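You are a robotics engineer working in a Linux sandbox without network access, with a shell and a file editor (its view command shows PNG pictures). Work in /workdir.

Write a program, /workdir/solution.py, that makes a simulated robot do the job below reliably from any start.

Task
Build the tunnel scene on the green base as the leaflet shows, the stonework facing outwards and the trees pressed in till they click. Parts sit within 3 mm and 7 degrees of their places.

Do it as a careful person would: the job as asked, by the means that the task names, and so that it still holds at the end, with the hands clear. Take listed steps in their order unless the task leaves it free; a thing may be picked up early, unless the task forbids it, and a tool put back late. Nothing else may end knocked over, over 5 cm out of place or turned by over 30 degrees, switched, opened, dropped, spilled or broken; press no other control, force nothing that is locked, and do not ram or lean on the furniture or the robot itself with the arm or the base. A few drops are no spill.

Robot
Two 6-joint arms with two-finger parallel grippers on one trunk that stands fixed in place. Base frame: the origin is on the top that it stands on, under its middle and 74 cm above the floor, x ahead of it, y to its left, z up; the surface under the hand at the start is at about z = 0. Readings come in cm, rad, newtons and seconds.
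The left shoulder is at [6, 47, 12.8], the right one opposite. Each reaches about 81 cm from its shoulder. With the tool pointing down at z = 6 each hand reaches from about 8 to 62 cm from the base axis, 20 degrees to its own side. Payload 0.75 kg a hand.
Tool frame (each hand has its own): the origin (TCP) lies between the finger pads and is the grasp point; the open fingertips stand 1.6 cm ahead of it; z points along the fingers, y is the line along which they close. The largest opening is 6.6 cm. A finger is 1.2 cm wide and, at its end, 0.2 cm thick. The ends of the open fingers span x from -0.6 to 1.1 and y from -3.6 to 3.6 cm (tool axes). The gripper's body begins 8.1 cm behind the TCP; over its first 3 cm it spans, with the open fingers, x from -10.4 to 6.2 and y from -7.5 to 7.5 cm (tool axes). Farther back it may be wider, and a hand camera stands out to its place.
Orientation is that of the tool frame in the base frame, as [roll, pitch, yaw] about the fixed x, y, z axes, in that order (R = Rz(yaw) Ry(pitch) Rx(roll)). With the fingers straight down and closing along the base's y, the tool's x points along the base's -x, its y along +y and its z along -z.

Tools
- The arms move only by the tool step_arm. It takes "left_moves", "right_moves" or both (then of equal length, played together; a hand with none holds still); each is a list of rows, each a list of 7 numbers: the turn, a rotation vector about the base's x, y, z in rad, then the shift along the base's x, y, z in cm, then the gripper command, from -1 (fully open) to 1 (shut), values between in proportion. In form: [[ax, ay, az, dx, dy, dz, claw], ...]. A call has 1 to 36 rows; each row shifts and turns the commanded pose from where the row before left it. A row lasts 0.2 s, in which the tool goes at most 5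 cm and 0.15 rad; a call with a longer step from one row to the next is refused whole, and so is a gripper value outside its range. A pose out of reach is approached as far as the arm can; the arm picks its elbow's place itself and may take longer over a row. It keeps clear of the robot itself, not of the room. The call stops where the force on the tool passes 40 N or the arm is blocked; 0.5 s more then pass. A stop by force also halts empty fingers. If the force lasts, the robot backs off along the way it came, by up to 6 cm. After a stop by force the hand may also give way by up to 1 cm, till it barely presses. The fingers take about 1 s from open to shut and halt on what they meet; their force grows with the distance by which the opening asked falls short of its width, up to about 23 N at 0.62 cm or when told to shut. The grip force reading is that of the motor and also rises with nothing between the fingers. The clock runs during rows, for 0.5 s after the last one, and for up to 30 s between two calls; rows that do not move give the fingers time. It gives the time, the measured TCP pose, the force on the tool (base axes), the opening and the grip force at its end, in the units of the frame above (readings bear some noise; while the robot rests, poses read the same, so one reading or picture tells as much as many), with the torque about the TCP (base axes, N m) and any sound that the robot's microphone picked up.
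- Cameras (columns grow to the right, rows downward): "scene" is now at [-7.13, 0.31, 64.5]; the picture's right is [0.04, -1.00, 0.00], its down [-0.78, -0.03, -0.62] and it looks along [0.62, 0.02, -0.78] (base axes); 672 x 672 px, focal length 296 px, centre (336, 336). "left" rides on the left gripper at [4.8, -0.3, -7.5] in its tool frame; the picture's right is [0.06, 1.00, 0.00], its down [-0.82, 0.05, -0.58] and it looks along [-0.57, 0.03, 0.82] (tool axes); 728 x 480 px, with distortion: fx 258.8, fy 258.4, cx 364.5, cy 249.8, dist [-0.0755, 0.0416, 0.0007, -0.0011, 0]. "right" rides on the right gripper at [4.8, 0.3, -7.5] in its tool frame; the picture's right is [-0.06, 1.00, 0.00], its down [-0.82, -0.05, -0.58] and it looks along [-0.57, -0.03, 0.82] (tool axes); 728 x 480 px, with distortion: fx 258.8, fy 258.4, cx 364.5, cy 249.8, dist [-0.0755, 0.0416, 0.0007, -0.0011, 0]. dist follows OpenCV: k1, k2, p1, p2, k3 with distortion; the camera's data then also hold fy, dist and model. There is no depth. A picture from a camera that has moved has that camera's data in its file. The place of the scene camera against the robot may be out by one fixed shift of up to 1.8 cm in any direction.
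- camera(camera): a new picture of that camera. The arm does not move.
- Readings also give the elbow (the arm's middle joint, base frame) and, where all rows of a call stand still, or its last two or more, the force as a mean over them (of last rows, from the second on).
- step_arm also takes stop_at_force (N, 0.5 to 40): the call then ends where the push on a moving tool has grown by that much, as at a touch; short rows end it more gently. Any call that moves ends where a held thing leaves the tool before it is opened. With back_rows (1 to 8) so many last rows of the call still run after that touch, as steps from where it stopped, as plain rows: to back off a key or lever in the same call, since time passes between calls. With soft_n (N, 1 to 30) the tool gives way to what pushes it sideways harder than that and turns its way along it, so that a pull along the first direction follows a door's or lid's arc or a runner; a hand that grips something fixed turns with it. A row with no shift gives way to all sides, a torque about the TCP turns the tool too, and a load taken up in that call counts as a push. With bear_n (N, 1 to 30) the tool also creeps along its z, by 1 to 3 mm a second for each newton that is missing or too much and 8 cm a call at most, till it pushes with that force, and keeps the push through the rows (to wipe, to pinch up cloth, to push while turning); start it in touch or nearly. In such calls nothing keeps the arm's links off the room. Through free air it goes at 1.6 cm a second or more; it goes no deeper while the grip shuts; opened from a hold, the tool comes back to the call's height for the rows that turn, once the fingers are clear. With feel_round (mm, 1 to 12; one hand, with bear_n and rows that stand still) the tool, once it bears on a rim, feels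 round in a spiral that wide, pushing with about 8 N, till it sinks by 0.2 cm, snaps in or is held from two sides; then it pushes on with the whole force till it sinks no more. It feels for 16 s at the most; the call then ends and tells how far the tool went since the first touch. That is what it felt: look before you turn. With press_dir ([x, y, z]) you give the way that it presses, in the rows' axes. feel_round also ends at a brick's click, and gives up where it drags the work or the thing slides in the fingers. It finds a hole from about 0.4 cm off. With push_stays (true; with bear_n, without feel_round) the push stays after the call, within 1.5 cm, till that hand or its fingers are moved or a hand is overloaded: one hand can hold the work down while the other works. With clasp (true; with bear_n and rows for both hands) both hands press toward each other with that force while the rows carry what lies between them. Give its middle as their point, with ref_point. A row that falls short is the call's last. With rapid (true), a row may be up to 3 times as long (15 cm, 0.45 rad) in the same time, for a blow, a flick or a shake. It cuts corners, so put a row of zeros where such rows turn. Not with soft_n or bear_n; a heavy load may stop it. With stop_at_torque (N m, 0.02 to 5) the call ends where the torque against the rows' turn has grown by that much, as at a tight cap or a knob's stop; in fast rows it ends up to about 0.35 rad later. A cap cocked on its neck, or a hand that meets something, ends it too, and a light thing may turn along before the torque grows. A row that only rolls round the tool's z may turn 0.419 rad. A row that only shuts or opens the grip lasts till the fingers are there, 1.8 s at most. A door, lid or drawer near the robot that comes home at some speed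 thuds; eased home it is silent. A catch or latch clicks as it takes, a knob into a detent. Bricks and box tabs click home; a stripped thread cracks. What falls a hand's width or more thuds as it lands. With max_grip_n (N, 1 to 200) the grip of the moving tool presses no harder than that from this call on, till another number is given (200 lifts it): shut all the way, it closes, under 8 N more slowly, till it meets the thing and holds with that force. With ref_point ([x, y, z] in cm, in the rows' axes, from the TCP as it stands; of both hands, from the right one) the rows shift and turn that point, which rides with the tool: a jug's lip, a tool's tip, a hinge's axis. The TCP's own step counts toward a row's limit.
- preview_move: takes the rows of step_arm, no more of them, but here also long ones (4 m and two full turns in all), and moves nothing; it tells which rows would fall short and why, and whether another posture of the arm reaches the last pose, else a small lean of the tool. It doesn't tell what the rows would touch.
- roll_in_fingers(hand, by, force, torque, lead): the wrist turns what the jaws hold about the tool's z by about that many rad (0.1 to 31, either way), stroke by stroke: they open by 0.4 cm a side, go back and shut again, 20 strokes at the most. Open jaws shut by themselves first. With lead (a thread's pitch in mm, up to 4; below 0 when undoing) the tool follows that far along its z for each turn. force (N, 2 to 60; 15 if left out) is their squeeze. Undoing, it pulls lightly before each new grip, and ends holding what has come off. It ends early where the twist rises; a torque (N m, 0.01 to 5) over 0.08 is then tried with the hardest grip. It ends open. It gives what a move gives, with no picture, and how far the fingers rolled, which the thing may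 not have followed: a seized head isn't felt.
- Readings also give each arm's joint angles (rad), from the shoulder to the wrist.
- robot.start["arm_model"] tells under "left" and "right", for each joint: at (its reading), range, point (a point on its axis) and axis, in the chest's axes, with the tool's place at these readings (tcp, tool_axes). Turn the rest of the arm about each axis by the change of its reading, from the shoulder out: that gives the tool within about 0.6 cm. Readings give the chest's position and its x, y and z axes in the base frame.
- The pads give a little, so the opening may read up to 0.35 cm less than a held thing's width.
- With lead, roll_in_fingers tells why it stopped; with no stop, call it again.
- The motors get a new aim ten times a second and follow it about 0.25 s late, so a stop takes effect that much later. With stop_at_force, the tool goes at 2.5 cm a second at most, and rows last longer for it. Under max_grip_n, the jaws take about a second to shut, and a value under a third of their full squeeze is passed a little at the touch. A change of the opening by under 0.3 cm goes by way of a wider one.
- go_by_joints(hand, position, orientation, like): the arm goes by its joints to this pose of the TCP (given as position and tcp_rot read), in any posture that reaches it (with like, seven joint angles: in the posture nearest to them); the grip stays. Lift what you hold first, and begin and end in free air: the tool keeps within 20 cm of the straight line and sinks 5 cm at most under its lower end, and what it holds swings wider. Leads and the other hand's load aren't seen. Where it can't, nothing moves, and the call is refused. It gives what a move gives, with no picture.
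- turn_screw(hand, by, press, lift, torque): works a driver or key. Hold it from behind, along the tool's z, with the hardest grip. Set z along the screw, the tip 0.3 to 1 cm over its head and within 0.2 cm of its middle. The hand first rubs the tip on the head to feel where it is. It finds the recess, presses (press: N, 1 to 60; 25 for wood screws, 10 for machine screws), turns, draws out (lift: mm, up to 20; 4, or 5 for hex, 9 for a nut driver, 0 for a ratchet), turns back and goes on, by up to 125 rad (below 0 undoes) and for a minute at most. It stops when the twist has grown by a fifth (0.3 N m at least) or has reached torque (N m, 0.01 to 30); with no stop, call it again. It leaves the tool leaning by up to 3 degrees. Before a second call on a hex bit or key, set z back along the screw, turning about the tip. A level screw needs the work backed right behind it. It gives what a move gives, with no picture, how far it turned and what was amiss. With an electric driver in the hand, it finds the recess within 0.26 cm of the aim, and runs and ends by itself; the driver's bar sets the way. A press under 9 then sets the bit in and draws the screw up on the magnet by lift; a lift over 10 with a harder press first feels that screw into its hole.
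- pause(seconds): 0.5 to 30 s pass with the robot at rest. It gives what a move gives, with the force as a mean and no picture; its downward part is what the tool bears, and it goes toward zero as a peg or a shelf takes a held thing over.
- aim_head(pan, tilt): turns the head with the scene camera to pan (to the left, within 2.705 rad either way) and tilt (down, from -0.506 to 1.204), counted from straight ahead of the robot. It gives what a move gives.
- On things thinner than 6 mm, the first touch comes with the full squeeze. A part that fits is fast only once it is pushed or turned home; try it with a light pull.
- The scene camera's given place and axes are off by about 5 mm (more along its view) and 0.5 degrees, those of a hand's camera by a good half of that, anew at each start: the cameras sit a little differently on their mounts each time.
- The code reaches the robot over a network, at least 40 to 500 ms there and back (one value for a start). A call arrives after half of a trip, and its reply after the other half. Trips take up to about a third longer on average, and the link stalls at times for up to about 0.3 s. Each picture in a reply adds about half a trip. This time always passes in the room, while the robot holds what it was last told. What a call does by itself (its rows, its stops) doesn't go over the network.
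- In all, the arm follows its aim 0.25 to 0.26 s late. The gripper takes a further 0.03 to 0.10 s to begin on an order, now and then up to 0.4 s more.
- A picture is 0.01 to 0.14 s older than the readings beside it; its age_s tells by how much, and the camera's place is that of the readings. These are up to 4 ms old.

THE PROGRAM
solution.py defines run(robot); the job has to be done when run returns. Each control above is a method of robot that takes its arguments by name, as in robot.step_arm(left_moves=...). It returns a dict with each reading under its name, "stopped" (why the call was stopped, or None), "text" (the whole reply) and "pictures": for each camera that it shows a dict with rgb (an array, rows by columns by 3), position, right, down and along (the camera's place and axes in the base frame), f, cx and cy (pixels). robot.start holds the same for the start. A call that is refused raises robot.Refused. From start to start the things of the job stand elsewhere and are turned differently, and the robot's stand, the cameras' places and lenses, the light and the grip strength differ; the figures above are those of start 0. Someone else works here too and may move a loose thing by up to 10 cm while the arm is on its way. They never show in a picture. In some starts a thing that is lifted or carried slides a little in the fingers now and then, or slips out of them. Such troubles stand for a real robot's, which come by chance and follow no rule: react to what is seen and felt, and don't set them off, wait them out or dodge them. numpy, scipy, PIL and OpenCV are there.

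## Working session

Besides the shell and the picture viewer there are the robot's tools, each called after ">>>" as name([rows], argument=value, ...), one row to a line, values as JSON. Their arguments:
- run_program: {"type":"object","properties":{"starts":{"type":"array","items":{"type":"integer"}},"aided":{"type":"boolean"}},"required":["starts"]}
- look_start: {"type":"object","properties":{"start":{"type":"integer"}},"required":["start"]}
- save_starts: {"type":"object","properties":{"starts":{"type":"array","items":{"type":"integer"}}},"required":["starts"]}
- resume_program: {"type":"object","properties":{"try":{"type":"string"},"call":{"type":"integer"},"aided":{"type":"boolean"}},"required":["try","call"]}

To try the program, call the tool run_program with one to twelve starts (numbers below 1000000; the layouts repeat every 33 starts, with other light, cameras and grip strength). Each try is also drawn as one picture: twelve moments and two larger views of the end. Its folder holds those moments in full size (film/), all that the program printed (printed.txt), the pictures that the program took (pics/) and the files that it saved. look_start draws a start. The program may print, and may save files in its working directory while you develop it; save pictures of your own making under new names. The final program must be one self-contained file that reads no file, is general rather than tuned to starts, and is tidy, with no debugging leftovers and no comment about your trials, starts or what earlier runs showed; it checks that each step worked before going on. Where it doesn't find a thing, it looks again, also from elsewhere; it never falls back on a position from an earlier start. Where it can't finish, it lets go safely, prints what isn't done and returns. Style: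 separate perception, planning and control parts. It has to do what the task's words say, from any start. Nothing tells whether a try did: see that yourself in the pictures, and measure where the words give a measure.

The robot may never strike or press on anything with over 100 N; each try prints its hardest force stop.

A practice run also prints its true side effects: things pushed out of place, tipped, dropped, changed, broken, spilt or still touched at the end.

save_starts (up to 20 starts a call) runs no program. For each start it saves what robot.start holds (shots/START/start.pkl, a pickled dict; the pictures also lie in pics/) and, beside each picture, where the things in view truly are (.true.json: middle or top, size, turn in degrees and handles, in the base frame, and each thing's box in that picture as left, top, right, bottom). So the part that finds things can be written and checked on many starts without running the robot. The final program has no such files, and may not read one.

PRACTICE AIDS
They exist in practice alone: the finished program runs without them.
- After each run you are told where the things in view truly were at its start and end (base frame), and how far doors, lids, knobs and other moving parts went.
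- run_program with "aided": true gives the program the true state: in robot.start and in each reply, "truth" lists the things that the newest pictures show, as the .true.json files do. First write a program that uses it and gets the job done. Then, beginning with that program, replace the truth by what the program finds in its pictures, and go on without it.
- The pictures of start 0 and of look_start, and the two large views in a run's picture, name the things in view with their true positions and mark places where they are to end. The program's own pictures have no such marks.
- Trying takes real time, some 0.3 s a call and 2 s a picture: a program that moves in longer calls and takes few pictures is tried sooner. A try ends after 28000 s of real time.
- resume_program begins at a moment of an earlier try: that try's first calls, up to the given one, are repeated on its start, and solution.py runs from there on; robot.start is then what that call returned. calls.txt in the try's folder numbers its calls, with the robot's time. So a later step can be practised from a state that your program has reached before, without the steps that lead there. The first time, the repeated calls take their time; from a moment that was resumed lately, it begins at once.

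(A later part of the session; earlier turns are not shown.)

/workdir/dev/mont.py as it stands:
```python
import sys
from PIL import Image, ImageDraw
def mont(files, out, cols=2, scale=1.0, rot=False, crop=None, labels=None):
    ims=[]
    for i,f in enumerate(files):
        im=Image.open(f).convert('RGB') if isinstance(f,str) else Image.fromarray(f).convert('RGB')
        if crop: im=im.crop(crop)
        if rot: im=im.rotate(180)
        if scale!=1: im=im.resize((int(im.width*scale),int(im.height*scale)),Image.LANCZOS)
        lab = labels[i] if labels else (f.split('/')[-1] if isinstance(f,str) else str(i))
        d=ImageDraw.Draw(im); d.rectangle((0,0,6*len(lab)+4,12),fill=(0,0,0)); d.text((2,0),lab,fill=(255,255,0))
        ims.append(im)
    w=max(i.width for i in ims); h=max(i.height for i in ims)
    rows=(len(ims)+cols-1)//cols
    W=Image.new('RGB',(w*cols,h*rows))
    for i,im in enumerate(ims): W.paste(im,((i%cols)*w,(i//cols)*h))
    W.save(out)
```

```bash
cd /workdir && cat src/f_planning.py
```

```text
# ======================================================================================
# Planning
# ======================================================================================

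LIFT = 2.2  # a part is drawn straight up by this much before it is carried
PARKING_COST = 6.0
CEILING = pose((0, 0, 7.2 - TABLE_TOP))  # the table raised to above anything that may stand on it
HOME = {hand: joint_angles(inverse(SHOULDER[hand]) @ pose((27, 41 * side, 26), np.diag([-1.0, 1, -1])))
        for hand, side in zip(HANDS, SIDES)}


def other(hand):
    return HANDS[1 - HANDS.index(hand)]


def gape(grip):
    """The opening with which the fingers come to a grip and leave it."""
    return min(grip.width + 1.5, WIDE_OPEN)


def fits(grip, opening):
    """Whether shut fingers with this opening hold a part by a grip."""
    return max(grip.width - 0.6, 0.2) < opening < grip.width + 0.35


@dataclass(eq=False)
class Station:
    """A pose at which a part is taken up or put down."""
    pose: np.ndarray
    way_in: np.ndarray  # offsets in the world through which it passes; at the last one it first touches
    cost: float = 0.0
    seat: np.ndarray = None  # set if it is to stay there
    part: Part = None  # set if one lies there now


@cache
def grasps_of(kind):
    """All ways to take a part: each of its grips from all directions in which the hand has room."""
    grasps = []
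    for grip in kind.grips:
        ahead = X if grip.axis @ Z else -Z
        level = np.column_stack([np.cross(grip.axis, ahead), grip.axis, ahead])
        turns = spin(grip.axis, np.arange(48) * 7.5 * DEG)[:, None] @ level @ spin(Z, [0, np.pi])
        poses = pose(grip.point, turns.reshape(-1, 3, 3)) @ pose((-PAD_X, 0, grip.beyond - FINGERTIP))
        hand, part = hand_solids(poses, grip.width + 0.6), [(kind.shape, ORIGIN)]
        for T in poses[(clearance(hand[:2], part, 0.1, 0) > 0.03) & (clearance(hand[2:], part, 0.6, 0.5) > 0.5)]:
            local = apply(inverse(T), kind.shape.probes)
            deepest = local[abs(local[:, 0] - PAD_X) < 1.0, 2].min()
            grasps.append(Grasp(grip, T, FINGERTIP - deepest + 1.2))
    return grasps


def posture_cost(q):
    """Grows as the arm nears its full stretch, where it moves coarsely."""
    cost = (0.72 / q[..., 2]) ** 4 + 0.08 * q[..., 5] ** 2 + 0.1 * q[..., 3] ** 2 + (0.35 / q[..., 4]) ** 4
    return np.where(within_limits(q, margin=0.08), cost, np.inf)


def cheapest_chain(costs, stations):
    """The cheapest carries (from, option, to) that bring some part to the last station.

    costs[station, option] is the cost of having a hand and grasp at a station.
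    """
    arriving = np.array([station.cost for station in stations])
    leaving = np.array([0 if station.part else np.inf for station in stations])
    to_go, levels = np.append(np.full(len(stations) - 1, np.inf), 0), []
    for _ in range(3):
        onward = costs + (to_go + arriving)[:, None]
        total = costs + onward.min(0)
        to_go = total.min(1)
        levels.append((to_go + leaving, total.argmin(1), onward.argmin(0)))
    count = min(range(3), key=lambda level: levels[level][0].min())
    if np.isinf(levels[count][0].min()):
        return np.inf, []
    chain, here = [], levels[count][0].argmin()
    for _, option, there in levels[count::-1]:
        chain.append((here, option[here], there[option[here]]))
        here = chain[-1][2]
    return levels[count][0].min(), chain


class Planner:
    """Chooses grasps, places to put a part down for a new grasp, viewpoints and routes."""

    def __init__(self, world):
        self.world, self.calibration = world, world.calibration

    # ---- grasps and stations

    def next_carry(self, kind, seat):
        """The first carry on the way of some part to a seat, as (hold, station), or None.

        If a part is held already, the carry begins with that hold.
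        """
        sources = self._sources(kind)
        cost, carry = self._best_carry(kind, sources + [self._seat_station(kind, seat, seat)])
        if cost > PARKING_COST + 1:
            cost, carry = self._best_carry(kind, sources + self._parking(kind) + [self._seat_station(kind, seat, seat)])
        return carry

    def set_down(self):
        """A carry of the held part to any safe place, or None."""
        kind = self.world.hold.part.kind
        carries = [self._best_carry(kind, self._sources(kind) + [station]) for station in self._parking(kind)]
        return min(carries, key=lambda carry: carry[0], default=(0, None))[1]

    def _sources(self, kind):
        hold = self.world.hold
        parts = [hold.part] if hold else [part for part in self.world.parts if part.kind is kind and part.seat is None]
        return [Station(part.pose, LIFT * Z[None], np.inf, part=part) for part in parts]

    def _seat_station(self, kind, seat, staying=None):
        T = self.calibration.base() @ seat
        return Station(T, kind.way_in @ T[:3, :3].T, PARKING_COST * (staying is None), staying)

    def _parking(self, kind):
        """Free places in the rack, on the base and on flat ground."""
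        held = self.world.hold and self.world.hold.part
        stations = [Station(T, np.outer([2.6, TAB], Z), PARKING_COST + 1) for T in kind.perches if kind is not TRACK]
        stations += [self._seat_station(kind, seat) for seat in kind.seats if kind in (PORTAL, *WALLS)]
        stations = [s for s in stations if clearance([(kind.shape, s.pose[None])], self.world.things(but=held), 0.1)[0] > 0.05]
        return stations + self._flat_places(kind, self.world.solids(but=held))

    def _flat_places(self, kind, solids):
        """For each way in which a part can lie, the best level and roomy places between the two arms."""
        cell, eye = 0.5, np.array([0, -10, 1000.0])
        points = grid(np.arange(-24, 24, cell), np.arange(-32, 11, cell), 0.0)
        reach, material = (a.reshape(points.shape[:2]) for a in cast(solids, eye, points.reshape(-1, 3) - eye))
        heights = np.float32((1 - reach) * eye[2])
        firm = np.where((material == MAT) | (material == GRASS) | (heights < TABLE_TOP + 0.05), heights, -9)
        far = np.max([length((points - self.calibration.footing(hand)[:3, 3])[..., :2]) for hand in HANDS], 0)
        crowding = np.minimum(cv2.dilate(heights, cv2.getStructuringElement(cv2.MORPH_ELLIPSE, (29, 29))) - heights, 8)

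        def footprint(corners, margin):
            outline = cv2.convexHull(np.int32(np.round(corners[:, :2] / cell)) + 22)
            return widened(cv2.fillConvexPoly(np.zeros((45, 45), np.uint8), outline, 1), margin / cell).astype(np.uint8)

        stations = []
        for (rank, up), yaw in product(enumerate(kind.rests), np.arange(12) * 30 * DEG):
            lying = pose(rotation=turn(yaw * Z) @ swing(up, Z)) @ pose(-kind.shape.middle)
            corners = apply(lying, kind.shape.corners)
            low = corners[:, 2].min()
            uneven = (cv2.dilate(heights, footprint(corners, 1.0), borderValue=99)
                      - cv2.erode(firm, footprint(corners[corners[:, 2] < low + 0.15], 0.5)))
            dislike = np.where(uneven < 0.05, far + crowding, np.inf)
            for _ in range(2):
                best = np.unravel_index(dislike.argmin(), dislike.shape)
                if np.isfinite(dislike[best]):
                    stations.append(Station(shifted(lying, points[best] + (heights[best] - low) * Z),
                                            np.outer([1.6, 0], Z), PARKING_COST + min(rank, 1)))
                dislike[length(points - points[best]) < 10] = np.inf
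        return stations

    def _best_carry(self, kind, stations):
        """The cost of the best chain of carries to the last station, and its first carry.

        Reach is worked out for all grasps at all stations, room only for those that come into question.
        """
        hold = self.world.hold
        grasps = grasps_of(kind) * (not hold or len(stations) > 2) + ([hold.grasp] if hold else [])
        twins = pose(rotation=spin(Z, np.arange(kind.symmetry) * 2 * np.pi / kind.symmetry))
        tools = twins[:, None] @ np.array([grasp.pose for grasp in grasps])
        costs = np.array([[self._reach_costs(hand, station, station.pose @ tools, grasps) for hand in HANDS]
                          for station in stations])
        checked = np.isinf(costs)
        if hold:
            costs[0], checked[0] = np.inf, True
            costs[0, HANDS.index(hold.hand), 0, -1] = 0
        while True:
            cost, chain = cheapest_chain(costs.min(2).reshape(len(stations), -1), stations)
            ends = [(a, b, *divmod(option, len(grasps))) for here, option, there in chain for a, b in ((there, here), (here, there))]
            unchecked = [(a, b, h) for a, b, h, g in ends if not checked[a, h, costs[a, h, :, g].argmin(), g]]
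            if not unchecked:
                break
            a, b, h = unchecked[-1]
            through = np.where(checked[a, h], np.inf, costs[a, h] + np.minimum(costs[b, h].min(0), 50))
            batch = np.argsort(through, axis=None)[:min(40, np.isfinite(through).sum())]
            k, g = np.unravel_index(batch, through.shape)
            costs[a, h, k, g] += self._room_costs(HANDS[h], stations[a], stations[a].pose @ tools[k, g], [grasps[i] for i in g])
            checked[a, h, k, g] = True
        if not chain:
            return cost, None
        here, option, there = chain[0]
        h, g = divmod(option, len(grasps))
        first, last = (costs[end, h, :, g].argmin() for end in (here, there))
        return cost, (Hold(HANDS[h], stations[here].part, replace(grasps[g], pose=tools[first, g])),
                      replace(stations[there], pose=stations[there].pose @ twins[last - first]))

    def _reach_costs(self, hand, station, tools, grasps):
        """What it costs to bring the tool to each of the poses at a station, with the ways in and out."""
        tilts = np.arccos(np.clip(-tools[..., 2, 2], -1, 1))
        chosen = np.nonzero(tilts < 66 * DEG)
        T, leads = tools[chosen], np.array([grasp.lead for grasp in grasps])[chosen[1]]
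        ways = [T, T @ pose(-leads[:, None] * Z), shifted(T, station.way_in[0])]
        costs = np.full(tilts.shape, np.inf)
        costs[chosen] = posture_cost(self.calibration.readings(hand, np.array(ways))).max(0)
        return costs + (tilts / (35 * DEG)) ** 2 + np.array([grasp.grip.cost for grasp in grasps]) / 2

    def _room_costs(self, hand, station, tools, grasps):
        """What the nearness of other things adds to the cost of tool poses at a station."""
        world = self.world
        leads, gapes = np.array([(grasp.lead, gape(grasp.grip)) for grasp in grasps]).T
        ways = np.concatenate([tools @ pose(-share * leads[:, None] * Z) for share in (0, 0.5, 1)]
                              + [shifted(tools, station.way_in[0])])
        arm = world.arm(hand, self.calibration.readings(hand, ways), np.tile(gapes, 4)[:, None])
        things = world.things(but=world.hold.part if world.hold else station.part)
        costs = np.zeros(len(tools))
        for links, solids, least, enough in ((arm[:2], things, 0.15, 0.9), (arm[:2], world.ground(), -0.3, 0.1),
                                             (arm[2:4], things + world.ground(), 0.8, 2), (arm[:4], world.fixtures(), 0.4, 2.5)):
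            room = clearance(links, solids, enough, least).reshape(4, -1).min(0)
            costs += np.where(room > least, 4 * ((enough - room) / (enough - least)) ** 2, np.inf)
        return costs

    def off_the_ground(self, tool, opening):
        """A tool pose, raised if the fingertips would touch the ground there."""
        room = clearance(hand_solids(tool[None], opening)[:2], self.world.ground(), 0.08)[0]
        return shifted(tool, (0.08 - room) * Z)

    def righting_push(self, upright, lean):
        """The hand, and its tool's pose, at which shut fingers have just pushed a leaning portal upright."""
        outward = upright[:3, 1] * np.sign(lean @ upright[:3, 1])
        tools = np.array([shifted(upright @ grasp.pose, 0.55 * Z + 0.6 * outward)
                          for grasp in grasps_of(PORTAL) if grasp.grip is PORTAL.grips[0]])
        costs = np.array([posture_cost(self.calibration.readings(hand, np.array([tools, shifted(tools, 2.2 * outward)]))).max(0)
                          for hand in HANDS]) + 10 * tools[:, 2, 2]
        hand, best = np.unravel_index(costs.argmin(), costs.shape)
        return HANDS[hand], tools[best], outward

    # ---- viewpoints

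    def viewpoints(self, hand, target, distances, dislike, obstacles=()):
        """Postures with room around them from which a hand's camera faces a point, best first, with the camera's places.

        `dislike` gives a cost for each direction from the point to the camera.
        """
        count = 2500
        tilts = spin(Z, RANDOM.uniform(0, 2 * np.pi, count)) @ spin(Y, np.pi - RANDOM.uniform(0, 65 * DEG, count))
        turns = tilts @ spin(Z, RANDOM.uniform(0, 2 * np.pi, count))
        toward = -(turns @ spin(Y, RANDOM.uniform(-52 * DEG, -14 * DEG, count)))[..., 2]
        spans = RANDOM.uniform(*distances, count)
        eyes = target + spans[:, None] * toward
        q = self.calibration.readings(hand, pose(eyes - turns @ CAMERA_MOUNT[hand][:3, 3], turns))
        costs = 0.3 * posture_cost(q) + 0.6 * abs(q - self.world.arms[hand].q).max(1) + spans / 6 + dislike(toward)
        best = np.argsort(costs)[:np.isfinite(costs).sum()]
        for first in range(0, len(best), 100):
            batch = best[first:first + 100]
            for k in batch[self.room(hand, q[batch], 2.5, 2.4, obstacles) > 2.4]:
                yield q[k], eyes[k]

    def watch_posts(self, hold, station):
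        """Postures from which the free hand sees a held part going into a station, best first."""
        shape, hand = hold.part.kind.shape, hold.hand
        tool = station.pose @ hold.grasp.pose
        tools = [self.world.tool(hand), shifted(tool, station.way_in[-1]), tool @ pose(-hold.grasp.lead * Z)]
        arms = [self.world.arm(hand, self.calibration.readings(hand, T)) for T in tools]
        low = shifted(station.pose, station.way_in[-1])
        points, solids = apply(low, shape.points[::3]), self.world.solids(but=hold.part) + arms[1]

        def dislike(toward):
            return 3 * (1 - abs(toward @ tool[:3, 1])) + 4 * (toward[..., 2] - 0.5) ** 2

        def worth(view):
            rays = points - view[1]
            reach, behind = cast(solids, view[1], rays)
            shown = np.minimum(reach, cast([(shape, low)], view[1], rays)[0]) > 0.99
            telling = np.mean(shown * np.where((behind == shape.material[::3]) | (behind == ROBOT), 0.3, 1))
            return np.log(telling + 1e-3) - 0.3 * dislike(unit(-rays.mean(0))) - np.log(length(rays.mean(0)))

        near = 9 + 1.3 * shape.radius
        views = self.viewpoints(other(hand), apply(low, shape.middle) + station.way_in[0] / 3, (near, near + 14), dislike,
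                                [solid for arm in arms for solid in arm[3::-1]])
        return [q for q, _ in sorted(islice(views, 40), key=worth, reverse=True)]

    # ---- routes

    def room(self, hand, q, enough, hopeless=-np.inf, obstacles=()):
        """For each posture, how far an arm and its load keep from everything else, up to `enough`."""
        world, hold = self.world, self.world.hold
        load, links = world.load(hand), world.arm(hand, q)[:4]
        if load:
            links.append((load.kind.shape, self.calibration.tool(hand, q) @ inverse(hold.grasp.pose)))
        solids = [*obstacles, *world.arm(other(hand)), *world.solids(but=load)] + [(TABLE, CEILING)] * world.uncharted
        return clearance(links[::-1], solids, enough, hopeless)

    def route(self, hand, goal):
        """Postures that lead an arm to a goal: up, across and down, as high as is needed. None if there is no way."""
        ends = np.array([self.world.arms[hand].q, goal])
        tools = self.calibration.tool(hand, ends)
        heights, best = tools[:, 2, 3], (-np.inf, None)
        for rise, by_home in ((0, 0), (3, 0), (6, 0), (10, 0), (15, 0), (6, 1), (15, 1)):
            tops = np.maximum(min(heights.min() + rise + 0.4 * np.ptp(heights), 28), heights)
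            up, down = (self.calibration.readings(hand, shifted(T, np.outer(np.linspace(0, top - T[2, 3], 4), Z)), min(q[2], 0.55))
                        for T, top, q in zip(tools, tops, ends))
            path = densified(np.vstack([up, *[HOME[hand]] * by_home, down[::-1]]), 0.05)
            room = self.room(hand, path, 2.2)
            gone = np.cumsum([0, *length(np.diff(tool_pose(path)[:, :3, 3], axis=0))])
            needed = np.minimum(np.minimum(room[0] + 0.2 * np.maximum(gone - 3, 0),
                                           room[-1] + 0.2 * np.maximum(gone[-1] - gone - 3, 0)), 2.2)
            spare = (room - needed).min() if within_limits(path, margin=-0.04).all() else -np.inf
            if spare > -0.15:
                return path
            if spare > best[0] + 0.05 and (room > np.minimum(needed - 0.15, 0.4 * needed)).all():
                best = spare, path
        return best[1]

    def way_out(self, hand):
        """Postures that lead straight up and then home, for an arm that has no free route."""
        q, T = self.world.arms[hand].q, self.world.tool(hand)
        rises = np.outer(np.linspace(0, max(20 - T[2, 3], 0), 5), Z)
        up = self.calibration.readings(hand, shifted(T, rises), min(q[2], 0.55))
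        return [*up[within_limits(up, margin=-0.04)], HOME[hand]]


def densified(path, step):
    """A path of postures with more put in between, so that no joint turns by more than `step` at once."""
    return np.vstack([np.linspace(a, b, int(abs(b - a).max() / step) + 1, endpoint=False)
                      for a, b in zip(path, path[1:])] + [path[-1:]])
```

```bash
cd /workdir && cat src/g_control.py src/h_job.py
```

```text
# ======================================================================================
# Control: moving the soft arms
# ======================================================================================

FAST, LADEN, SLOW = 4.5, 3.0, 1.2  # paces, in cm a row


class Setback(Exception):
    """A step has not gone as planned; the job looks again and plans anew."""


class Link:
    """The connection to the robot, with its newest readings and the number of clicks that it has heard."""

    def __init__(self, robot):
        self.robot, self.readings, self.clicks = robot, robot.start, 0
        self.arms = {hand: Arm(self, hand) for hand in HANDS}

    def step(self, hand, rows):
        try:
            self.readings = self.robot.step_arm(**{hand + "_moves": rows})
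        except self.robot.Refused as refusal:
            raise Setback(f"a move was refused: {refusal}") from refusal
        self.clicks += any(sound in str(self.readings.get("heard")) for sound in ("snap", "click"))
        if self.readings["stopped"]:
            for arm in self.arms.values():
                arm.command, arm.free_moves = tool_pose(arm.q), 0
            raise Setback(self.readings["stopped"])

    def picture(self, name):
        picture = Picture(name, self.robot.camera(camera=name)["pictures"][name])
        if name in HANDS:
            self.arms[name].note_camera_place(picture.reported)
        return picture


class Arm:
    """One arm. Its motors' aims are set so as to make up for gravity and for friction in the joints.

    Rows only shift the commanded pose, which can't be read, so the belief about it is corrected after free moves.
    """

    FRICTION = np.array([0.0050, 0.0105, 0.0080, 0.0030, 0.0035, 0.0050])
    ROWS_PER_CALL = 36

    def __init__(self, link, hand):
        self.link, self.hand = link, hand
        self.claw, self.reading_errors = -1.0, []
        self.command, self.free_moves = tool_pose(self.q + self.sag(self.q)), 0

    def _reading(self):
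        position, angles = (self.link.readings[self.hand + key] for key in ("_position", "_tcp_rot"))
        return pose(position, Rotation.from_euler("xyz", angles).as_matrix())

    def note_camera_place(self, reported):
        """The reading of the tool is off by a fixed shift from what the camera's reported place implies."""
        self.reading_errors.append(gap(self._reading(), reported @ inverse(CAMERA_MOUNT[self.hand]))[:3])

    @property
    def q(self):
        error = np.mean(self.reading_errors or [0], axis=0)
        return joint_angles(inverse(SHOULDER[self.hand]) @ shifted(self._reading(), -error))

    @property
    def opening(self):
        return self.link.readings[self.hand + "_opening"]

    @staticmethod
    def sag(q):
        """How far each motor has to aim past a joint angle to hold it against gravity."""
        upper, fore, tool = (T[..., :3, :] for T in link_poses(q))
        hand = tool[..., 2] - 0.1 * tool[..., 0]
        levers = [np.vecdot(v, np.cross(upper[..., 1], Z)) for v in (fore[..., 3] / FOREARM, fore[..., 2], hand)]
        twists = [np.vecdot(np.cross(Z, hand), axis) for axis in (fore[..., 2], fore[..., 1], tool[..., 2])]
        return -1e-3 * np.stack([0 * levers[0], 18.5 * levers[0] + 8.3 * levers[1] + 1.6 * levers[2],
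                                 10.1 * levers[1] + 0.8 * levers[2],
                                 10.9 * twists[0], 6.7 * twists[1], 9.8 * twists[2]], -1)

    def _send(self, poses):
        """Leads the commanded pose through the given ones, a row each unless the step is too long for that."""
        aims = [self.command]
        for T in poses:
            aims.extend(between(aims[-1], T, int(stride(gap(T, aims[-1])) / 4.9) + 1))
        for first in range(0, len(aims) - 1, self.ROWS_PER_CALL):
            batch = np.array(aims[first:first + self.ROWS_PER_CALL + 1])
            steps = gap(batch[1:], batch[:-1]).tolist()
            self.link.step(self.hand, [[*step[3:], *step[:3], self.claw] for step in steps])
            self.command = batch[-1]

    def follow(self, path, pace, touching=False):
        """Goes through a list of joint readings and comes to rest with no joint about to slip."""
        path = densified(np.vstack([self.q, path]), 0.02)
        rows_gone = np.cumsum([0, *stride(gap(tool_pose(path[1:]), tool_pose(path[:-1]))) / pace + 1e-9])
        count = 1 if rows_gone[-1] < 0.4 else int(rows_gone[-1] + 2.5)
        speeds = np.minimum(1, np.minimum(0.5 * np.arange(1, count + 1), 0.35 * np.arange(count, 0, -1)))
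        marks = np.cumsum(speeds) / speeds.sum() * rows_gone[-1]
        wanted = np.column_stack([np.interp(marks, rows_gone, joint) for joint in path.T])
        lean, aims = np.zeros(6), []
        for before, q in zip([path[0], *wanted], wanted):
            lean = np.clip(lean + (q - before) / 0.0006, -1, 1)
            aims.append(q + self.sag(q) + lean * self.FRICTION)
        rest = path[-1] + self.sag(path[-1])
        self._send(tool_pose(np.array(aims + [aims[-1]] * 2 + [rest])))
        moved = np.ptp(path, axis=0) > 0.02
        if moved.any() and not touching:
            self.free_moves += 1
            error = np.clip(self.q - path[-1], -0.03, 0.03) * moved
            self.command = tool_pose(rest + error / min(self.free_moves, 5))

        self.claw = float(np.clip(1 - 2 * opening / WIDE_OPEN, -1, 1))
        self._send([self.command] * 2)


def stride(steps):
    """The size of steps in cm, with a turn counted like the shift that takes as long."""
    return np.maximum(length(steps[..., :3]), 33 * length(steps[..., 3:]))


class Pilot:
    """Moves the hands to poses in the world."""

    HOVER = 0.45  # the height over a narrow place at which a part is lined up
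    LIGHT_PUSH = 0.7  # aiming so far past what stops the tool presses it with some 5 N

    def __init__(self, world, planner):
        self.world, self.planner, self.arms, self.calibration = world, planner, world.arms, world.calibration

    def travel(self, hand, postures):
        """Goes to the first of the postures to which there is a way; tells whether there was one."""
        for q in islice(postures, 8):
            path = self.planner.route(hand, q)
            if path is not None:
                self.arms[hand].follow(path, LADEN if self.world.load(hand) else FAST)
                return True
        return False

    def travel_to(self, hand, T):
        if not self.travel(hand, [self.calibration.readings(hand, T)]):
            raise Setback(f"there is no free way for the {hand} hand")

    def go_home(self, hand):
        if abs(self.arms[hand].q - HOME[hand]).max() > 0.05 and not self.travel(hand, [HOME[hand]]):
            self.arms[hand].follow(self.planner.way_out(hand), SLOW, touching=True)

    def glide(self, hand, *goals, touching=False):
        """Takes the tool slowly along straight lines."""
        corners = [self.world.tool(hand), *goals]
        path = self.calibration.readings(hand, np.concatenate([between(A, B, 6) for A, B in zip(corners, goals)]), 0.45)
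        if not within_limits(path, margin=-0.06).all() or abs(np.diff([self.arms[hand].q, *path], axis=0)).max() > 0.4:
            raise Setback(f"the {hand} arm is at the end of its reach")
        self.arms[hand].follow(path, SLOW, touching)

    def trim(self, hand, goal, point, height_slack=0.15):
        """Brings a point of the tool frame closely to where it is at the goal pose.

        The three big joints move in jerks, so small misses are taken out by a slight lean of the wrist.
        """
        slack = np.array([0.025, 0.025, height_slack / 2, 0.012, 0.012, 0.004])
        if stride(gap(goal, self.world.tool(hand))) > 1.0:
            self.glide(hand, goal)
        for attempt in range(7):
            q = self.arms[hand].q
            poses = self.calibration.tool(hand, q + 1e-5 * np.eye(7, 6, -1)) @ pose(point)
            miss, J = gap(goal @ pose(point), poses[0]) / slack, (gap(poses[1:], poses[0]) / slack).T * 1e5
            if abs(miss).max() < 2.0 + 0.3 * attempt:
                return
            options = []
            for big in product((0, 1), repeat=3):
                step = np.linalg.lstsq(np.vstack([J * (*big, 1, 1, 1), 10 * np.eye(6)]), [*miss, *[0] * 6])[0]
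                options.append((length(J @ step - miss) ** 2 + (1 + 0.5 * attempt) * sum(big), step))
            step = min(options, key=lambda option: option[0])[1]
            self.arms[hand].follow([q + step / max(abs(step).max() / 0.08, 1)], SLOW, touching=True)

    def lower(self, hand, start, end, past=0.0):
        """Lowers the tool along a line in short steps, so that it only presses lightly on what may stop it.

        The last step aims `past` the end. Tells whether the tool came about all the way.
        """
        line, stalls = gap(start, end), 0
        height = gap(self.world.tool(hand), end)[2]
        while height > 0.15 - past and stalls < 2:
            step = min(height + past, self.LIGHT_PUSH)
            aside = line[:3] * (1, 1, 0) * np.clip((height - step) / line[2], 0, 1)
            self.glide(hand, shifted(end, aside + (height - step) * Z), touching=True)
            before, height = height, gap(self.world.tool(hand), end)[2]
            stalls += before - height < 0.3 * step
        return height < 0.35

    def shoulder_arc(self, hand, point):
        """The shift of a point of the tool frame, and the turn of the joints, per cm that the shoulder alone lifts it."""
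        joints = np.eye(6)[1]
        places = apply(self.calibration.tool(hand, self.arms[hand].q + np.outer([0, 1e-4], joints)), point)
        shift = (places[1] - places[0]) * 1e4
        return shift / shift[2], joints / shift[2]

    def relax(self, hand):
        self.arms[hand].follow([self.arms[hand].q], SLOW, touching=True)


# ======================================================================================
# Control: the job
# ======================================================================================

class Scout:
    """Takes the pictures that keep the belief about the world true."""

    SWEEP = [(0, 8, 0), (0, -12, 0)] + [(x * side, y, -2) for x, y in ((22, 8), (20, -14), (42, 10), (18, -32), (45, -10))
                                        for side in SIDES]

    def __init__(self, link, pilot):
        self.link, self.pilot, self.planner, self.world = link, pilot, pilot.planner, pilot.world
        self.eyes = Eyes(self.world)

    def look(self, camera):
        return self.eyes.place(self.link.picture(camera))

    def look_around(self, hand, place, count, distances=(15, 26)):
        """Pictures of a place from so many different sides."""
        pictures = []

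        def dislike(toward):
            seen = sum(np.maximum(toward @ unit(picture.eye - place), 0) ** 4 for picture in pictures)
            return 8 * (toward[..., 2] - 0.72) ** 2 + 4 * seen

        for _ in range(count):
            if self.pilot.travel(hand, (q for q, _ in self.planner.viewpoints(hand, place, distances, dislike))):
                pictures.append(self.look(hand))
        return pictures

    def calibrate(self):
        self.world.leaflet = spot_leaflet(self.look("scene"))
        for hand, side in zip(HANDS, SIDES):
            self.look_around(hand, -4 * side * X, 2, (22, 28))
            self.look_around(hand, -4 * side * X, 3, (16, 24))
            self.pilot.go_home(hand)

    def take_stock(self):
        """Checks that the known parts are still there, and looks for the others."""
        for hand in HANDS:
            self.pilot.go_home(hand)
        overview = self.look("scene")
        self.world.parts = [part for part in self.world.parts if not self.eyes.has_vanished(part, overview)]
        self._follow_up(overview, overview)
        for place in np.array(self.SWEEP, float):
            if not self.world.missing():
                break
            for picture in self._visit(place, 1, (26, 34)):
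                self._follow_up(picture, overview)

    def _visit(self, place, count, distances):
        hand = min(HANDS, key=lambda hand: length(place - self.world.calibration.footing(hand)[:3, 3]))
        self.pilot.go_home(other(hand))
        return self.look_around(hand, place, count, distances)

    def _follow_up(self, picture, overview):
        """Looks closely at each place at which a picture hints at a missing part."""
        world, visited = self.world, []
        while world.missing() and len(visited) < 8 + len(world.parts):
            spots = [spot for spot in strange_spots(picture, world.solids(), world.missing())
                     if all(length(spot - seen) > 3 for seen in visited)]
            if not spots:
                break
            visited.append(spots[0])
            self.eyes.discover(self._visit(spots[0], 2, (16, 26)) + [overview], spots[0])


class Builder:
    """Carries one part from where it is to a station."""

    def __init__(self, link, scout):
        self.link, self.scout, self.pilot, self.planner = link, scout, scout.pilot, scout.planner
        self.world, self.eyes, self.arms = scout.world, scout.eyes, link.arms

    def pick_up(self, hold):
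        hand, part, grasp, arm = hold.hand, hold.part, hold.grasp, self.arms[hold.hand]
        back, pad = pose(-grasp.lead * Z), (PAD_X, 0, FINGERTIP)
        self.pilot.go_home(other(hand))
        arm.set_grip(gape(grasp.grip))
        self.pilot.travel_to(hand, part.pose @ grasp.pose @ back)
        planned, sighting = part.pose, self.eyes.measure(part, [self.scout.look(hand)])
        if not (sighting and sighting.present):
            self.world.parts.remove(part)
            raise Setback(f"the {part.kind.name} is not where it was")
        part.pose = sighting.pose
        if displacement(part.kind, part.pose, planned) > 0.6:
            raise Setback(f"the {part.kind.name} has shifted")
        goal = self.planner.off_the_ground(part.pose @ grasp.pose, gape(grasp.grip))
        self.pilot.trim(hand, goal @ back @ pose(0.6 * Z), pad, height_slack=0.3)
        self.pilot.glide(hand, goal, touching=True)
        self.pilot.trim(hand, goal, pad)
        arm.set_grip(0)
        if not fits(grasp.grip, arm.opening):
            self.let_go(hold)
            self.world.parts.remove(part)
            raise Setback(f"the fingers didn't close on the {part.kind.name} as they should")
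        miss = gap(inverse(part.pose @ grasp.pose) @ self.world.tool(hand), ORIGIN)
        hold.grasp = replace(grasp, pose=grasp.pose @ nudged(ORIGIN, miss * (1, 0, 1, 0, 1, 0)))
        self.world.hold = hold
        self.pilot.glide(hand, shifted(self.world.tool(hand), LIFT * Z), touching=True)

    def let_go(self, hold):
        """Opens the fingers just enough and draws them back."""
        self.pilot.relax(hold.hand)
        hold.part.pose, self.world.hold = self.world.pose_of(hold.part), None
        self.arms[hold.hand].set_grip(gape(hold.grasp.grip))
        self.pilot.glide(hold.hand, self.world.tool(hold.hand) @ pose(-hold.grasp.lead * Z))

    def check_hold(self):
        """Measures how the part lies in the fingers; gives how far that is from the former belief."""
        hold = self.world.hold
        if not fits(hold.grasp.grip, self.arms[hold.hand].opening):
            raise Setback(f"the {hold.part.kind.name} has left the fingers")
        believed, sighting = self.world.pose_of(hold.part), self.eyes.measure(hold.part, [*map(self.scout.look, HANDS)])
        if not (sighting and sighting.present):
            raise Setback(f"the {hold.part.kind.name} can't be made out in the hand")
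        hold.grasp = replace(hold.grasp, pose=inverse(sighting.pose) @ self.world.tool(hold.hand))
        return displacement(hold.part.kind, sighting.pose, believed)

    def put_down(self, station):
        hold = self.world.hold
        self.pilot.go_home(other(hold.hand))
        self.pilot.travel_to(hold.hand, self._tool_at(station, station.way_in[0]))
        self.pilot.travel(other(hold.hand), self.planner.watch_posts(hold, station))
        if self.check_hold() > 0.8:
            raise Setback(f"the {hold.part.kind.name} has slipped in the fingers")
        above = self.world.tool(hold.hand)
        try:
            self._insert(hold, station)
        except Setback:
            self.pilot.glide(hold.hand, shifted(self.world.tool(hold.hand), TAB * Z), above, touching=True)
            raise
        self.let_go(hold)
        self.world.calibration.loosen_base(0.01)
        self._confirm(hold.part, station)

    def _tool_at(self, station, offset):
        return shifted(station.pose, offset) @ self.world.hold.grasp.pose

    def _insert(self, hold, station):
        """Lines a part up over each narrow place of its way in, and lowers it through."""
        hand, kind, pilot, clicks = hold.hand, hold.part.kind, self.pilot, self.link.clicks
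        pilot.trim(hand, self._tool_at(station, station.way_in[0]), inverse(hold.grasp.pose)[:3, 3], height_slack=0.5)
        for above, gate in zip(station.way_in, station.way_in[1:]):
            arc, joints = pilot.shoulder_arc(hand, inverse(hold.grasp.pose)[:3, 3])
            hover = gate + pilot.HOVER * arc
            if not pilot.lower(hand, self._tool_at(station, above), self._tool_at(station, hover)) or self.check_hold() > 0.4:
                raise Setback(f"the {kind.name} has met something on its way in")
            pilot.trim(hand, self._tool_at(station, hover), inverse(hold.grasp.pose)[:3, 3], height_slack=0.2)
            self.arms[hand].follow([self.arms[hand].q - (pilot.HOVER + 0.35) * joints], SLOW, touching=True)
        pilot.lower(hand, self._tool_at(station, station.way_in[-1] + 0.1 * Z), self._tool_at(station, 0), past=0.25)
        self.check_hold()
        if displacement(kind, self.world.pose_of(hold.part), station.pose) > 0.5:
            raise Setback(f"the {kind.name} hasn't gone in")
        if kind.clicks and station.seat is not None:
            for push in (1.2, 2.0, 3.0):
                if self.link.clicks == clicks:
                    pilot.glide(hand, shifted(self.world.tool(hand), -push * Z), touching=True)
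            if self.link.clicks == clicks:
                raise Setback(f"the {kind.name} hasn't clicked")

    def _confirm(self, part, station):
        """Measures where a part has come to rest, and notes whether it sits in its seat."""
        sighting = self.eyes.measure(part, [*map(self.scout.look, HANDS)])
        if not (sighting and sighting.present):
            self.world.parts.remove(part)
            raise Setback(f"the {part.kind.name} is not where it was put down")
        part.pose = sighting.pose
        if station.seat is not None:
            if not sits_at(part.kind, part.pose, self.world.calibration.base() @ station.seat):
                raise Setback(f"the {part.kind.name} doesn't sit right")
            part.seat = station.seat


def find_stand(link):
    """The rough pose of the robot in the world, or None if the base is nowhere to be seen."""
    for hand, arm in link.arms.items():
        arm.follow([HOME[hand]], FAST)
    for pan, tilt in ((0, 1.0), (0.4, 0.9), (-0.4, 0.9)):
        link.robot.aim_head(pan=pan, tilt=tilt)
        base, likeness = spot_base(link.picture("scene"), flat_pose(34, 0, -TABLE_TOP, -90 * DEG), 22, 30 * DEG)
        if likeness > 0.35:
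            return inverse(base)
    return None


class Job:
    """Works through the leaflet's steps, and starts a step afresh after a setback."""

    TRIES_PER_STEP = 14

    def __init__(self, link, stand):
        self.world = World(Calibration(stand), link.arms)
        self.planner = Planner(self.world)
        self.pilot = Pilot(self.world, self.planner)
        self.scout = Scout(link, self.pilot)
        self.builder = Builder(link, self.scout)

    def run(self):
        self.scout.calibrate()
        tries = Counter()
        while self.world.open_steps() and tries[len(self.world.open_steps())] < self.TRIES_PER_STEP:
            tries[len(self.world.open_steps())] += 1
            try:
                self._advance()
            except Setback as setback:
                print("Setback:", setback)
        for hand in HANDS:
            self.pilot.go_home(hand)
        for kind, _ in self.world.open_steps():
            print("Not done:", kind.name)

    def _advance(self):
        world, hold = self.world, self.world.hold
        if hold and not fits(hold.grasp.grip, world.arms[hold.hand].opening):
            world.parts.remove(hold.part)
            world.hold = hold = None
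        if not hold:
            self.scout.take_stock()
            world.uncharted = False
        kind, seat = world.open_steps()[0]
        carry = self.planner.next_carry(kind, seat)
        if not carry:
            raise Setback(f"no way is found to bring the {kind.name} to its seat")
        if not hold:
            self.builder.pick_up(carry[0])
        self.builder.put_down(carry[1])


def run(robot):
    link = Link(robot)
    stand = find_stand(link)
    if stand is None:
        print("Not done: the base is nowhere to be seen, so nothing is built.")
    else:
        Job(link, stand).run()
```

```bash
cd /workdir/dev && cat hooks.py mk.sh ed.py rp.py tr.py v1.py t27.py x_stock.py
```

```text
# ---------------------------------------------------------------- development hooks (never in the final file)
import pickle, time, traceback, resource
np.set_printoptions(precision=2, suppress=True, linewidth=200)
KINDS = [TRACK, PORTAL, *WALLS, HILL, SLOPE, HUT, TREE]
SHAPES = [k.shape for k in KINDS] + [BASE, BOARD, TABLE, LEAFLET, FINGERS[1], FINGERS[-1], PALM, UPPER_ARM_SHAPE, FOREARM_SHAPE, FOOT, MAST, CABLES, *ROOM_WALLS]
class D: log = []; n = 0; world = None; link = None; trace = None; stop_after = None
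def pack(solids): return [(SHAPES.index(s), T) for s, T in solids]
def note(tag, **k): D.log.append(dict(tag=tag, t=D.link.readings["t"] if D.link else 0, **k))
def say(*a): print("%5.0f" % D.link.readings["t"], *a, file=D.trace, flush=True)
def wrap(owner, name, after=None, before=None):
    old = getattr(owner, name) if owner else globals()[name]
    def new(*a, **k):
        if before: before(*a, **k)
        r = old(*a, **k)
        if after: after(r, *a, **k)
        return r
    setattr(owner, name, new) if owner else globals().__setitem__(name, new)
def sd(s): return s and {k: getattr(s, k) for k in ("pose", "agreement", "support", "spill", "pattern", "extent", "area", "present")}
def st(s): return "none" if not s else "agr %.2f sup %.2f spill %.2f pat %.2f ext %d" % (s.agreement, s.support, s.spill, s.pattern, s.extent)
def snapshot():
    w = D.world; c = w.calibration
    return dict(stand=c.stand, state=c.state.copy(), leaflet=w.leaflet, uncharted=w.uncharted, q={h: w.arms[h].q for h in HANDS}, opening={h: w.arms[h].opening for h in HANDS},
                parts=[(KINDS.index(p.kind), w.pose_of(p), None if p.seat is None else [x is p.seat for x in p.kind.seats].index(True)) for p in w.parts],
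                hold=w.hold and (w.hold.hand, w.parts.index(w.hold.part), w.hold.part.kind.grips.index(w.hold.grasp.grip), w.hold.grasp.pose, w.hold.grasp.lead))
class Spy:
    def __init__(self, robot): self.robot, self.start, self.Refused, self.calls = robot, robot.start, robot.Refused, 0
    def __getattr__(self, name):
        def call(**k):
            r = getattr(self.robot, name)(**k); self.calls += 1
            d = {a: b for a, b in r.items() if a not in ("pictures", "text")}
            if name == "camera": D.n += 1; d["pic"] = {a: b for a, b in r["pictures"][k["camera"]].items() if a != "rgb"}
            note("call", name=name, args=k, reply=d, n=D.n, call=self.calls)
            if r.get("stopped") or r.get("heard"): say("   !!", r.get("heard"), r.get("stopped"))
            return r
        return call
def install():
    wrap(Link, "__init__", lambda r, s, robot: setattr(D, "link", s))
    wrap(World, "__init__", lambda r, s, *a: setattr(D, "world", s))
    wrap(Link, "picture", lambda p, *a: setattr(p, "n", D.n))
    def obs(f, s, p, shape, *a, **k): p.__dict__.setdefault("fits", []).append(({BASE: "base", BOARD: "board", JAWS: "jaws"}[shape], round(float(f.agreement), 2), int(f.extent)))
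    wrap(Calibration, "observe", obs)
    def placed(p, *a): note("placed", n=p.n, name=p.name, pose=p.pose, white=p.white, robot=pack(p.robot_solids), fits=p.fits, world=snapshot()); say("      pic", p.n, p.name, p.eye, p.fits)
    wrap(Eyes, "place", placed)
    def measured(s, eyes, part, pictures):
        e = D.world.pose_of(part); note("measure", part=D.world.parts.index(part), pics=[p.n for p in pictures], world=snapshot(), result=sd(s))
        say("   measure", part.kind.name, [p.n for p in pictures], st(s), s and gap(s.pose, e) * np.repeat([1, 57.3], 3))
    wrap(Eyes, "measure", measured)
    wrap(Eyes, "discover", None, lambda eyes, pictures, centre: (note("discover", pics=[p.n for p in pictures], centre=centre, world=snapshot()), say("discover", centre, [p.n for p in pictures])))
    wrap(None, "find_part", lambda s, kind, *a: s and say("   found", kind.name, s.pose[:3, 3], rotvec(s.pose[:3, :3]) * 57.3, st(s)))
    wrap(Eyes, "has_vanished", lambda r, eyes, part, p: r and say("VANISHED", part.kind.name, part.pose[:3, 3]))
    def carried(c, pl, kind, seat):
        note("plan", world=snapshot(), kind=KINDS.index(kind))
        say("plan", kind.name, seat[:2, 3], c and (c[0].hand, c[0].part.kind.grips.index(c[0].grasp.grip), "from", c[0].part.pose[:3, 3], "to", c[1].pose[:3, 3], "tilt %.0f" % (np.arccos(-(c[1].pose @ c[0].grasp.pose)[2, 2].clip(-1, 1)) * 57.3), "call", D.link.robot.calls))
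    wrap(Planner, "next_carry", carried)
    def trimmed(r, s, hand, goal, point, **k):
        miss = gap(goal @ pose(point), D.world.tool(hand) @ pose(point)); note("trim", miss=miss, moves=D.link.robot.calls - D.c0); say("      trim", D.link.robot.calls - D.c0, miss * np.repeat([1, 57.3], 3))
    wrap(Pilot, "trim", trimmed, lambda *a, **k: setattr(D, "c0", D.link.robot.calls))
    wrap(Pilot, "lower", lambda r, s, hand, a, b, **k: say("      lower", r, D.link.robot.calls - D.c0, gap(D.world.tool(hand), b)[:3], D.link.readings[hand + "_contact_force"]), lambda *a, **k: setattr(D, "c0", D.link.robot.calls))
    wrap(Arm, "follow", lambda r, s, path, pace, touching=False: note("follow", hand=s.hand, start=D.q0, goal=path[-1], end=s.q, touching=touching), lambda s, *a, **k: setattr(D, "q0", s.q))
    wrap(Arm, "set_grip", lambda r, s, o: say("      grip", s.hand, round(o, 2), s.opening))
    wrap(Setback, "__init__", lambda r, s, *a: (say("SETBACK", *a), note("setback", text=a[0])))
main = run
def run(robot):
    D.trace = open("trace.txt", "w"); install(); note("start", reply={a: b for a, b in robot.start.items() if a != "pictures"})
    try: main(Spy(robot))
    except Exception: print(traceback.format_exc()[-900:])
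    finally:
        pickle.dump(D.log, open("log.pkl", "wb"))
        print("t %.0f cpu %.0f mem %d pics %d" % (D.link.readings["t"], time.process_time(), resource.getrusage(0).ru_maxrss / 1024, D.n))
#!/bin/sh
# builds dev/sol.py (src + hooks); "mk.sh run [extra.py]" also installs it as solution.py
cd /workdir && cat src/*.py dev/hooks.py > dev/sol.py
[ "$1" = run ] && cat dev/sol.py $2 > solution.py
exit 0
def sub(f,a,b):
    f='/workdir/src/'+[x for x in __import__('os').listdir('/workdir/src') if x.startswith(f)][0]
    s=open(f).read(); assert s.count(a)==1,(f,s.count(a),a); open(f,'w').write(s.replace(a,b))
"""replay helpers: rebuild pictures and worlds from a run's log"""
from dv import *
from truth import K,CZ,frame
from types import SimpleNamespace as NS
import sol
class Run:
    def __init__(s,name):
        s.dir=name if name.startswith('/') else sorted(glob.glob('/workdir/runs/'+name.replace('_','_start')))[-1]; s.name=s.dir.split('/')[-1].replace('start','')
        s.log=pickle.load(open(s.dir+'/log.pkl','rb'))
        s.files={int(f.split('/')[-1].split('_')[0]):f for f in glob.glob(s.dir+'/pics/*.png')}
        fs=sorted(glob.glob(s.dir+'/pics/*.png'),key=lambda f:int(f.split('/')[-1].split('_')[0]))[3:]
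        s.cam={e['n']:e for e in s.log if e['tag']=='call' and e['name']=='camera'}
        s.files=dict(zip(range(len(s.cam)-len(fs)+1,len(s.cam)+1),fs))
        s.placed={e['n']:e for e in s.log if e['tag']=='placed'}
        tr=s.log[0]['reply'].get('truth'); s.W=frame(tr) if tr else None
    def tag(s,t): return [e for e in s.log if e['tag']==t]
    def pic(s,n):
        e=s.placed[n]; assert e['name'] in s.files[n]; p=Picture(e['name'],{**s.cam[n]['reply']['pic'],'rgb':np.array(Image.open(s.files[n]).convert('RGB'))})
        p.n=n; p.pose=e['pose']; p.white=e['white']; p.robot_solids=[(SHAPES[i],T) for i,T in e['robot']]; return p
    def world(s,d):
        c=Calibration(d['stand']); c.state=d['state'].copy(); w=World(c,{h:NS(q=d['q'][h],opening=d['opening'][h]) for h in HANDS}); w.leaflet=d['leaflet']; w.uncharted=d['uncharted']
        w.parts=[Part(KINDS[k],T,None if i is None else KINDS[k].seats[i]) for k,T,i in d['parts']]
        if d['hold']: h,i,g,T,l=d['hold']; w.hold=Hold(h,w.parts[i],Grasp(w.parts[i].kind.grips[min(g,len(w.parts[i].kind.grips)-1)],T,l))
        return w
    def truth(s,ns):
        """[(kind, centre in world, yaw in world, tilt)]"""
        out=[]
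        for n in ns:
            for t in s.cam[n]['reply'].get('truth',[]):
                for k,kind in K.items():
                    c=apply(s.W,t['centre'])
                    if k in t['name'] and not any(o[0] is kind and length(o[1]-c)<.3 for o in out): out.append((kind,c,t['yaw']+90,t['tilt']))
        return out
    def err(s,kind,T,ns):
        c=apply(T,CZ[kind]*Z); L=[t for t in s.truth(ns) if t[0] is kind]
        if not L: return None
        t=min(L,key=lambda t:length(t[1]-c)); per=360/kind.symmetry; dy=(np.arctan2(T[1,0],T[0,0])/DEG-t[2]+per/2)%per-per/2
        return np.array([*(c-t[1]),dy*(kind is not TREE),np.arccos(T[2,2].clip(-1,1))/DEG-t[3]])
def runs(pat): 
    for d in sorted(glob.glob('/workdir/runs/'+pat.replace('_','_start')+('' if '_' in pat else '_*'))):
        if glob.glob(d+'/log.pkl'): yield Run(d)
def save(ims,cols,f='a'):
    h,w=ims[0].shape[:2]; ims=ims+[0*ims[0]]*(-len(ims)%cols)
    Image.fromarray(np.vstack([np.hstack([cv2.resize(i,(w,h)) for i in ims[k:k+cols]]) for k in range(0,len(ims),cols)])).save(f'/workdir/v/{f}.png')
"""tr.py run t0 t1: trace with the truth beside each measure"""
from rp import *
import re
np.set_printoptions(precision=1)
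R=Run(sys.argv[1]); t0,t1=map(float,sys.argv[2:4]); M={str(e['pics']):e for e in R.tag('measure')}
for l in open(R.dir+'/trace.txt'):
    if not t0<=float(l[:5])<=t1 or (' pic ' in l and len(sys.argv)<5): continue
    l=re.sub(r'\s+',' ',l).replace('array','')
    m=re.search(r'measure (.*?) (\[[\d, ]+\])',l)
    if m and R.W is not None:
        e=[e for e in R.tag('measure') if str(e['pics'])==m[2] and KINDS[e['world']['parts'][e['part']][0]].name==m[1]][0]; k,T,_=e['world']['parts'][e['part']]; L=[t for t in R.truth(e['pics']) if t[0] is KINDS[k]]
        l=re.sub(r'spill.*ext \d+','',l)
        if L: t=min(L,key=lambda t:length(t[1]-T[:3,3])); l+=' TRUE %s y%d t%d'%(t[1]-CZ[t[0]]*Z,t[2],t[3])
    print(l[:170])
"""v1.py run pic [pic...]: fitted outline in the measure that used that picture"""
from rp import *
R=Run(sys.argv[1]); ims=[]
for n in map(int,sys.argv[2:]):
    e=[e for e in R.tag('measure') if n in e['pics']][0]; w=R.world(e['world']); part=w.parts[e['part']]; sh=part.kind.shape; T=e['result']['pose'] if e['result'] else w.pose_of(part)
    for k in e['pics']:
        p=R.pic(k); ims+=[show(p,it,apply(T,sh.middle),sh.radius*1.15,330,solids=w.solids(but=part),gam=.65) for it in ([],[(sh,T)])]
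save(ims,4)
from truth import *
from types import SimpleNamespace as NS
def tilt(T): return np.arccos(-T[2,2].clip(-1,1))/DEG
def play(s,verbose=False):
    T=shot(s); W=frame(T); w=World(Calibration(W),{h:NS(q=HOME[h],opening=6.6) for h in HANDS}); w.uncharted=False
    w.parts=[Part(k,P) for k,P,t in parts(T,W)]; pl=Planner(w); line=[]; t0=time.time(); tr=0;tw=0
    for kind,seat in STEPS:
        for hop in range(4):
            c=pl.next_carry(kind,seat)
            if c is None: line.append('NONE:'+kind.name); break
            hold,st=c; h=hold.hand; cost,ch=pl.last_chain
            if hop==0 and (verbose or cost>5): line.append('%s%d %.1f '%(kind.name[:5],[x is seat for x in kind.seats].index(True),cost)+'+'.join('%s%d(%d,%d)'%(h_[0],kind.grips.index(g.grip),tilt(a),tilt(b)) for h_,a,b,g in ch))
            A=w.arms[h]; G=hold.part.pose@hold.grasp.pose; A.opening=gape(hold.grasp.grip); t1=time.time()
            w.arms[other(h)].q=HOME[other(h)]; w.arms[other(h)].opening=6.6
            if pl.route(h,w.calibration.readings(h,G@pose(-hold.grasp.lead*Z))) is None: line.append('NOROUTE1:'+kind.name)
            w.hold=hold; A.q=w.calibration.readings(h,shifted(G,LIFT*Z)); A.opening=hold.grasp.grip.width
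            q=w.calibration.readings(h,shifted(st.pose@hold.grasp.pose,st.way_in[0]+Z),.5)
            if pl.route(h,q) is None: line.append('NOROUTE2:'+kind.name)
            A.q=q; t2=time.time(); tr+=t2-t1
            v=pl.watch_post(hold,st); tw+=time.time()-t2
            if v is None: line.append('NOWATCH:'+kind.name)
            elif pl.route(other(h),v) is None: line.append('NOROUTE3:'+kind.name)
            w.hold=None; hold.part.pose=st.pose; hold.part.seat=st.seat; A.q=w.calibration.readings(h,st.pose@hold.grasp.pose@pose(-hold.grasp.lead*Z))
            if st.seat is not None: break
        else: line.append('LOOP:'+kind.name)
    print(s,inverse(W)[:2,3].round(),len(w.parts),'%.0fs(%.0f,%.0f)'%(time.time()-t0,tr,tw),'; '.join(line),flush=True)
if __name__=='__main__':
    for s in eval(sys.argv[1]): play(s,len(sys.argv)>2)
Scout.SWEEP=()
def _r(self):
    self.scout.calibrate(); self.scout.take_stock(); print('missing',[k.name for k in self.world.missing()]); note('end',world=snapshot())
    for h in HANDS: self.pilot.go_home(h)
Job.run=_r
```

```bash
cd /workdir && ls runs/011_start15 runs/011_start15/film; cat dev/truth.py dev/dv.py; cat runs/011_start15/printed.txt | head -30
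```

```text
runs/011_start15:
calls.txt
film
film.png
log.pkl
pics
printed.txt
solution.py
trace.txt

runs/011_start15/film:
00_0s.png
01_50s.png
02_133s.png
03_217s.png
04_321s.png
05_474s.png
06_696s.png
07_835s.png
08_945s.png
09_1100s.png
10_1343s.png
11_1547s.png
from dv import *
K={'track':TRACK,'portal':PORTAL,'left-hand':WALLS[1],'right-hand':WALLS[0],'hill':HILL,'slope':SLOPE,'hut':HUT,'tree':TREE}
CZ={TRACK:0.5,PORTAL:3.0,WALLS[0]:1.5,WALLS[1]:1.5,HILL:4.0,SLOPE:2.75,HUT:1.35,TREE:2.7}
def frame(things):
    b=[t for t in things if 'base' in t['name']][0]; return inverse(flat_pose(*b['centre'][:2],3.3,-90*DEG))
def parts(things,W):
    """tilt direction is unknown: guessed"""
    out=[]
    for t in things:
        for k,kind in K.items():
            if k in t['name']: out.append((kind,W@pose(t['centre'],turn(t['yaw']*DEG*Z)@turn(t['tilt']*DEG*(Y if kind is HILL else X)))@pose(-CZ[kind]*Z),t['tilt']))
    return out
def shot(s):
    T=[]
    for c in ('scene','left','right'):
        T+=[t for t in json.load(open(f'/workdir/shots/{s}/pics/000_{c}.true.json'))['things'] if not any(u['centre']==t['centre'] for u in T)]
    return T
"""offline helpers on top of the built solution"""
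import sys,pickle,glob,json,time; sys.path[:0]=['/workdir/dev']
from sol import *
from mont import mont
from PIL import Image
np.set_printoptions(precision=3,suppress=True,linewidth=190)
def img(p,gam=0.8): return np.clip(255*(np.maximum(np.sqrt(p.light)-8,0)/255)**gam,0,255).astype(np.uint8)
def show(p,items=(),c=None,r=6,n=330,scale=1.0,solids=None,gam=0.8):
    items=list(items)
    if c is None:
        o=cv2.resize(img(p,gam),None,fx=scale,fy=scale,interpolation=cv2.INTER_AREA); f=lambda P:(p.project(P)+0.5)*scale-0.5
    else:
        c=np.array(c,float); z=unit(c-p.eye); x=unit(np.cross(z,Z+1e-3*Y)); y=np.cross(z,x); g=np.linspace(-r,r,n); G=c+g[None,:,None]*x+g[:,None,None]*y
        o=cv2.remap(img(p,gam),p.project(G.reshape(-1,3)).reshape(n,n,2).astype(np.float32),None,cv2.INTER_CUBIC)
        def f(P): Q=P-p.eye; Q=Q*(np.linalg.norm(c-p.eye)/(Q@z))[:,None]; return (np.c_[Q@x,Q@y]+r)/(2*r)*(n-1)
    for k,(sh,T) in enumerate(items):
        i,_=p.outline(sh,T,items[:k]+items[k+1:] if solids is None else solids)
        for u in np.clip(f(apply(T,sh.points[i])),-99,9999): cv2.circle(o,tuple(np.round(u*16).astype(int).tolist()),8,(255,0,255),-1,cv2.LINE_AA,4)
    return o
Setback: the portal hasn't gone in
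Setback: the left-hand wall hasn't gone in
Setback: the left-hand wall hasn't gone in
Setback: the right-hand wall hasn't gone in
Setback: the left-hand wall hasn't gone in
Setback: the left-hand wall hasn't gone in
t 1546 cpu 99 mem 159 pics 250
```

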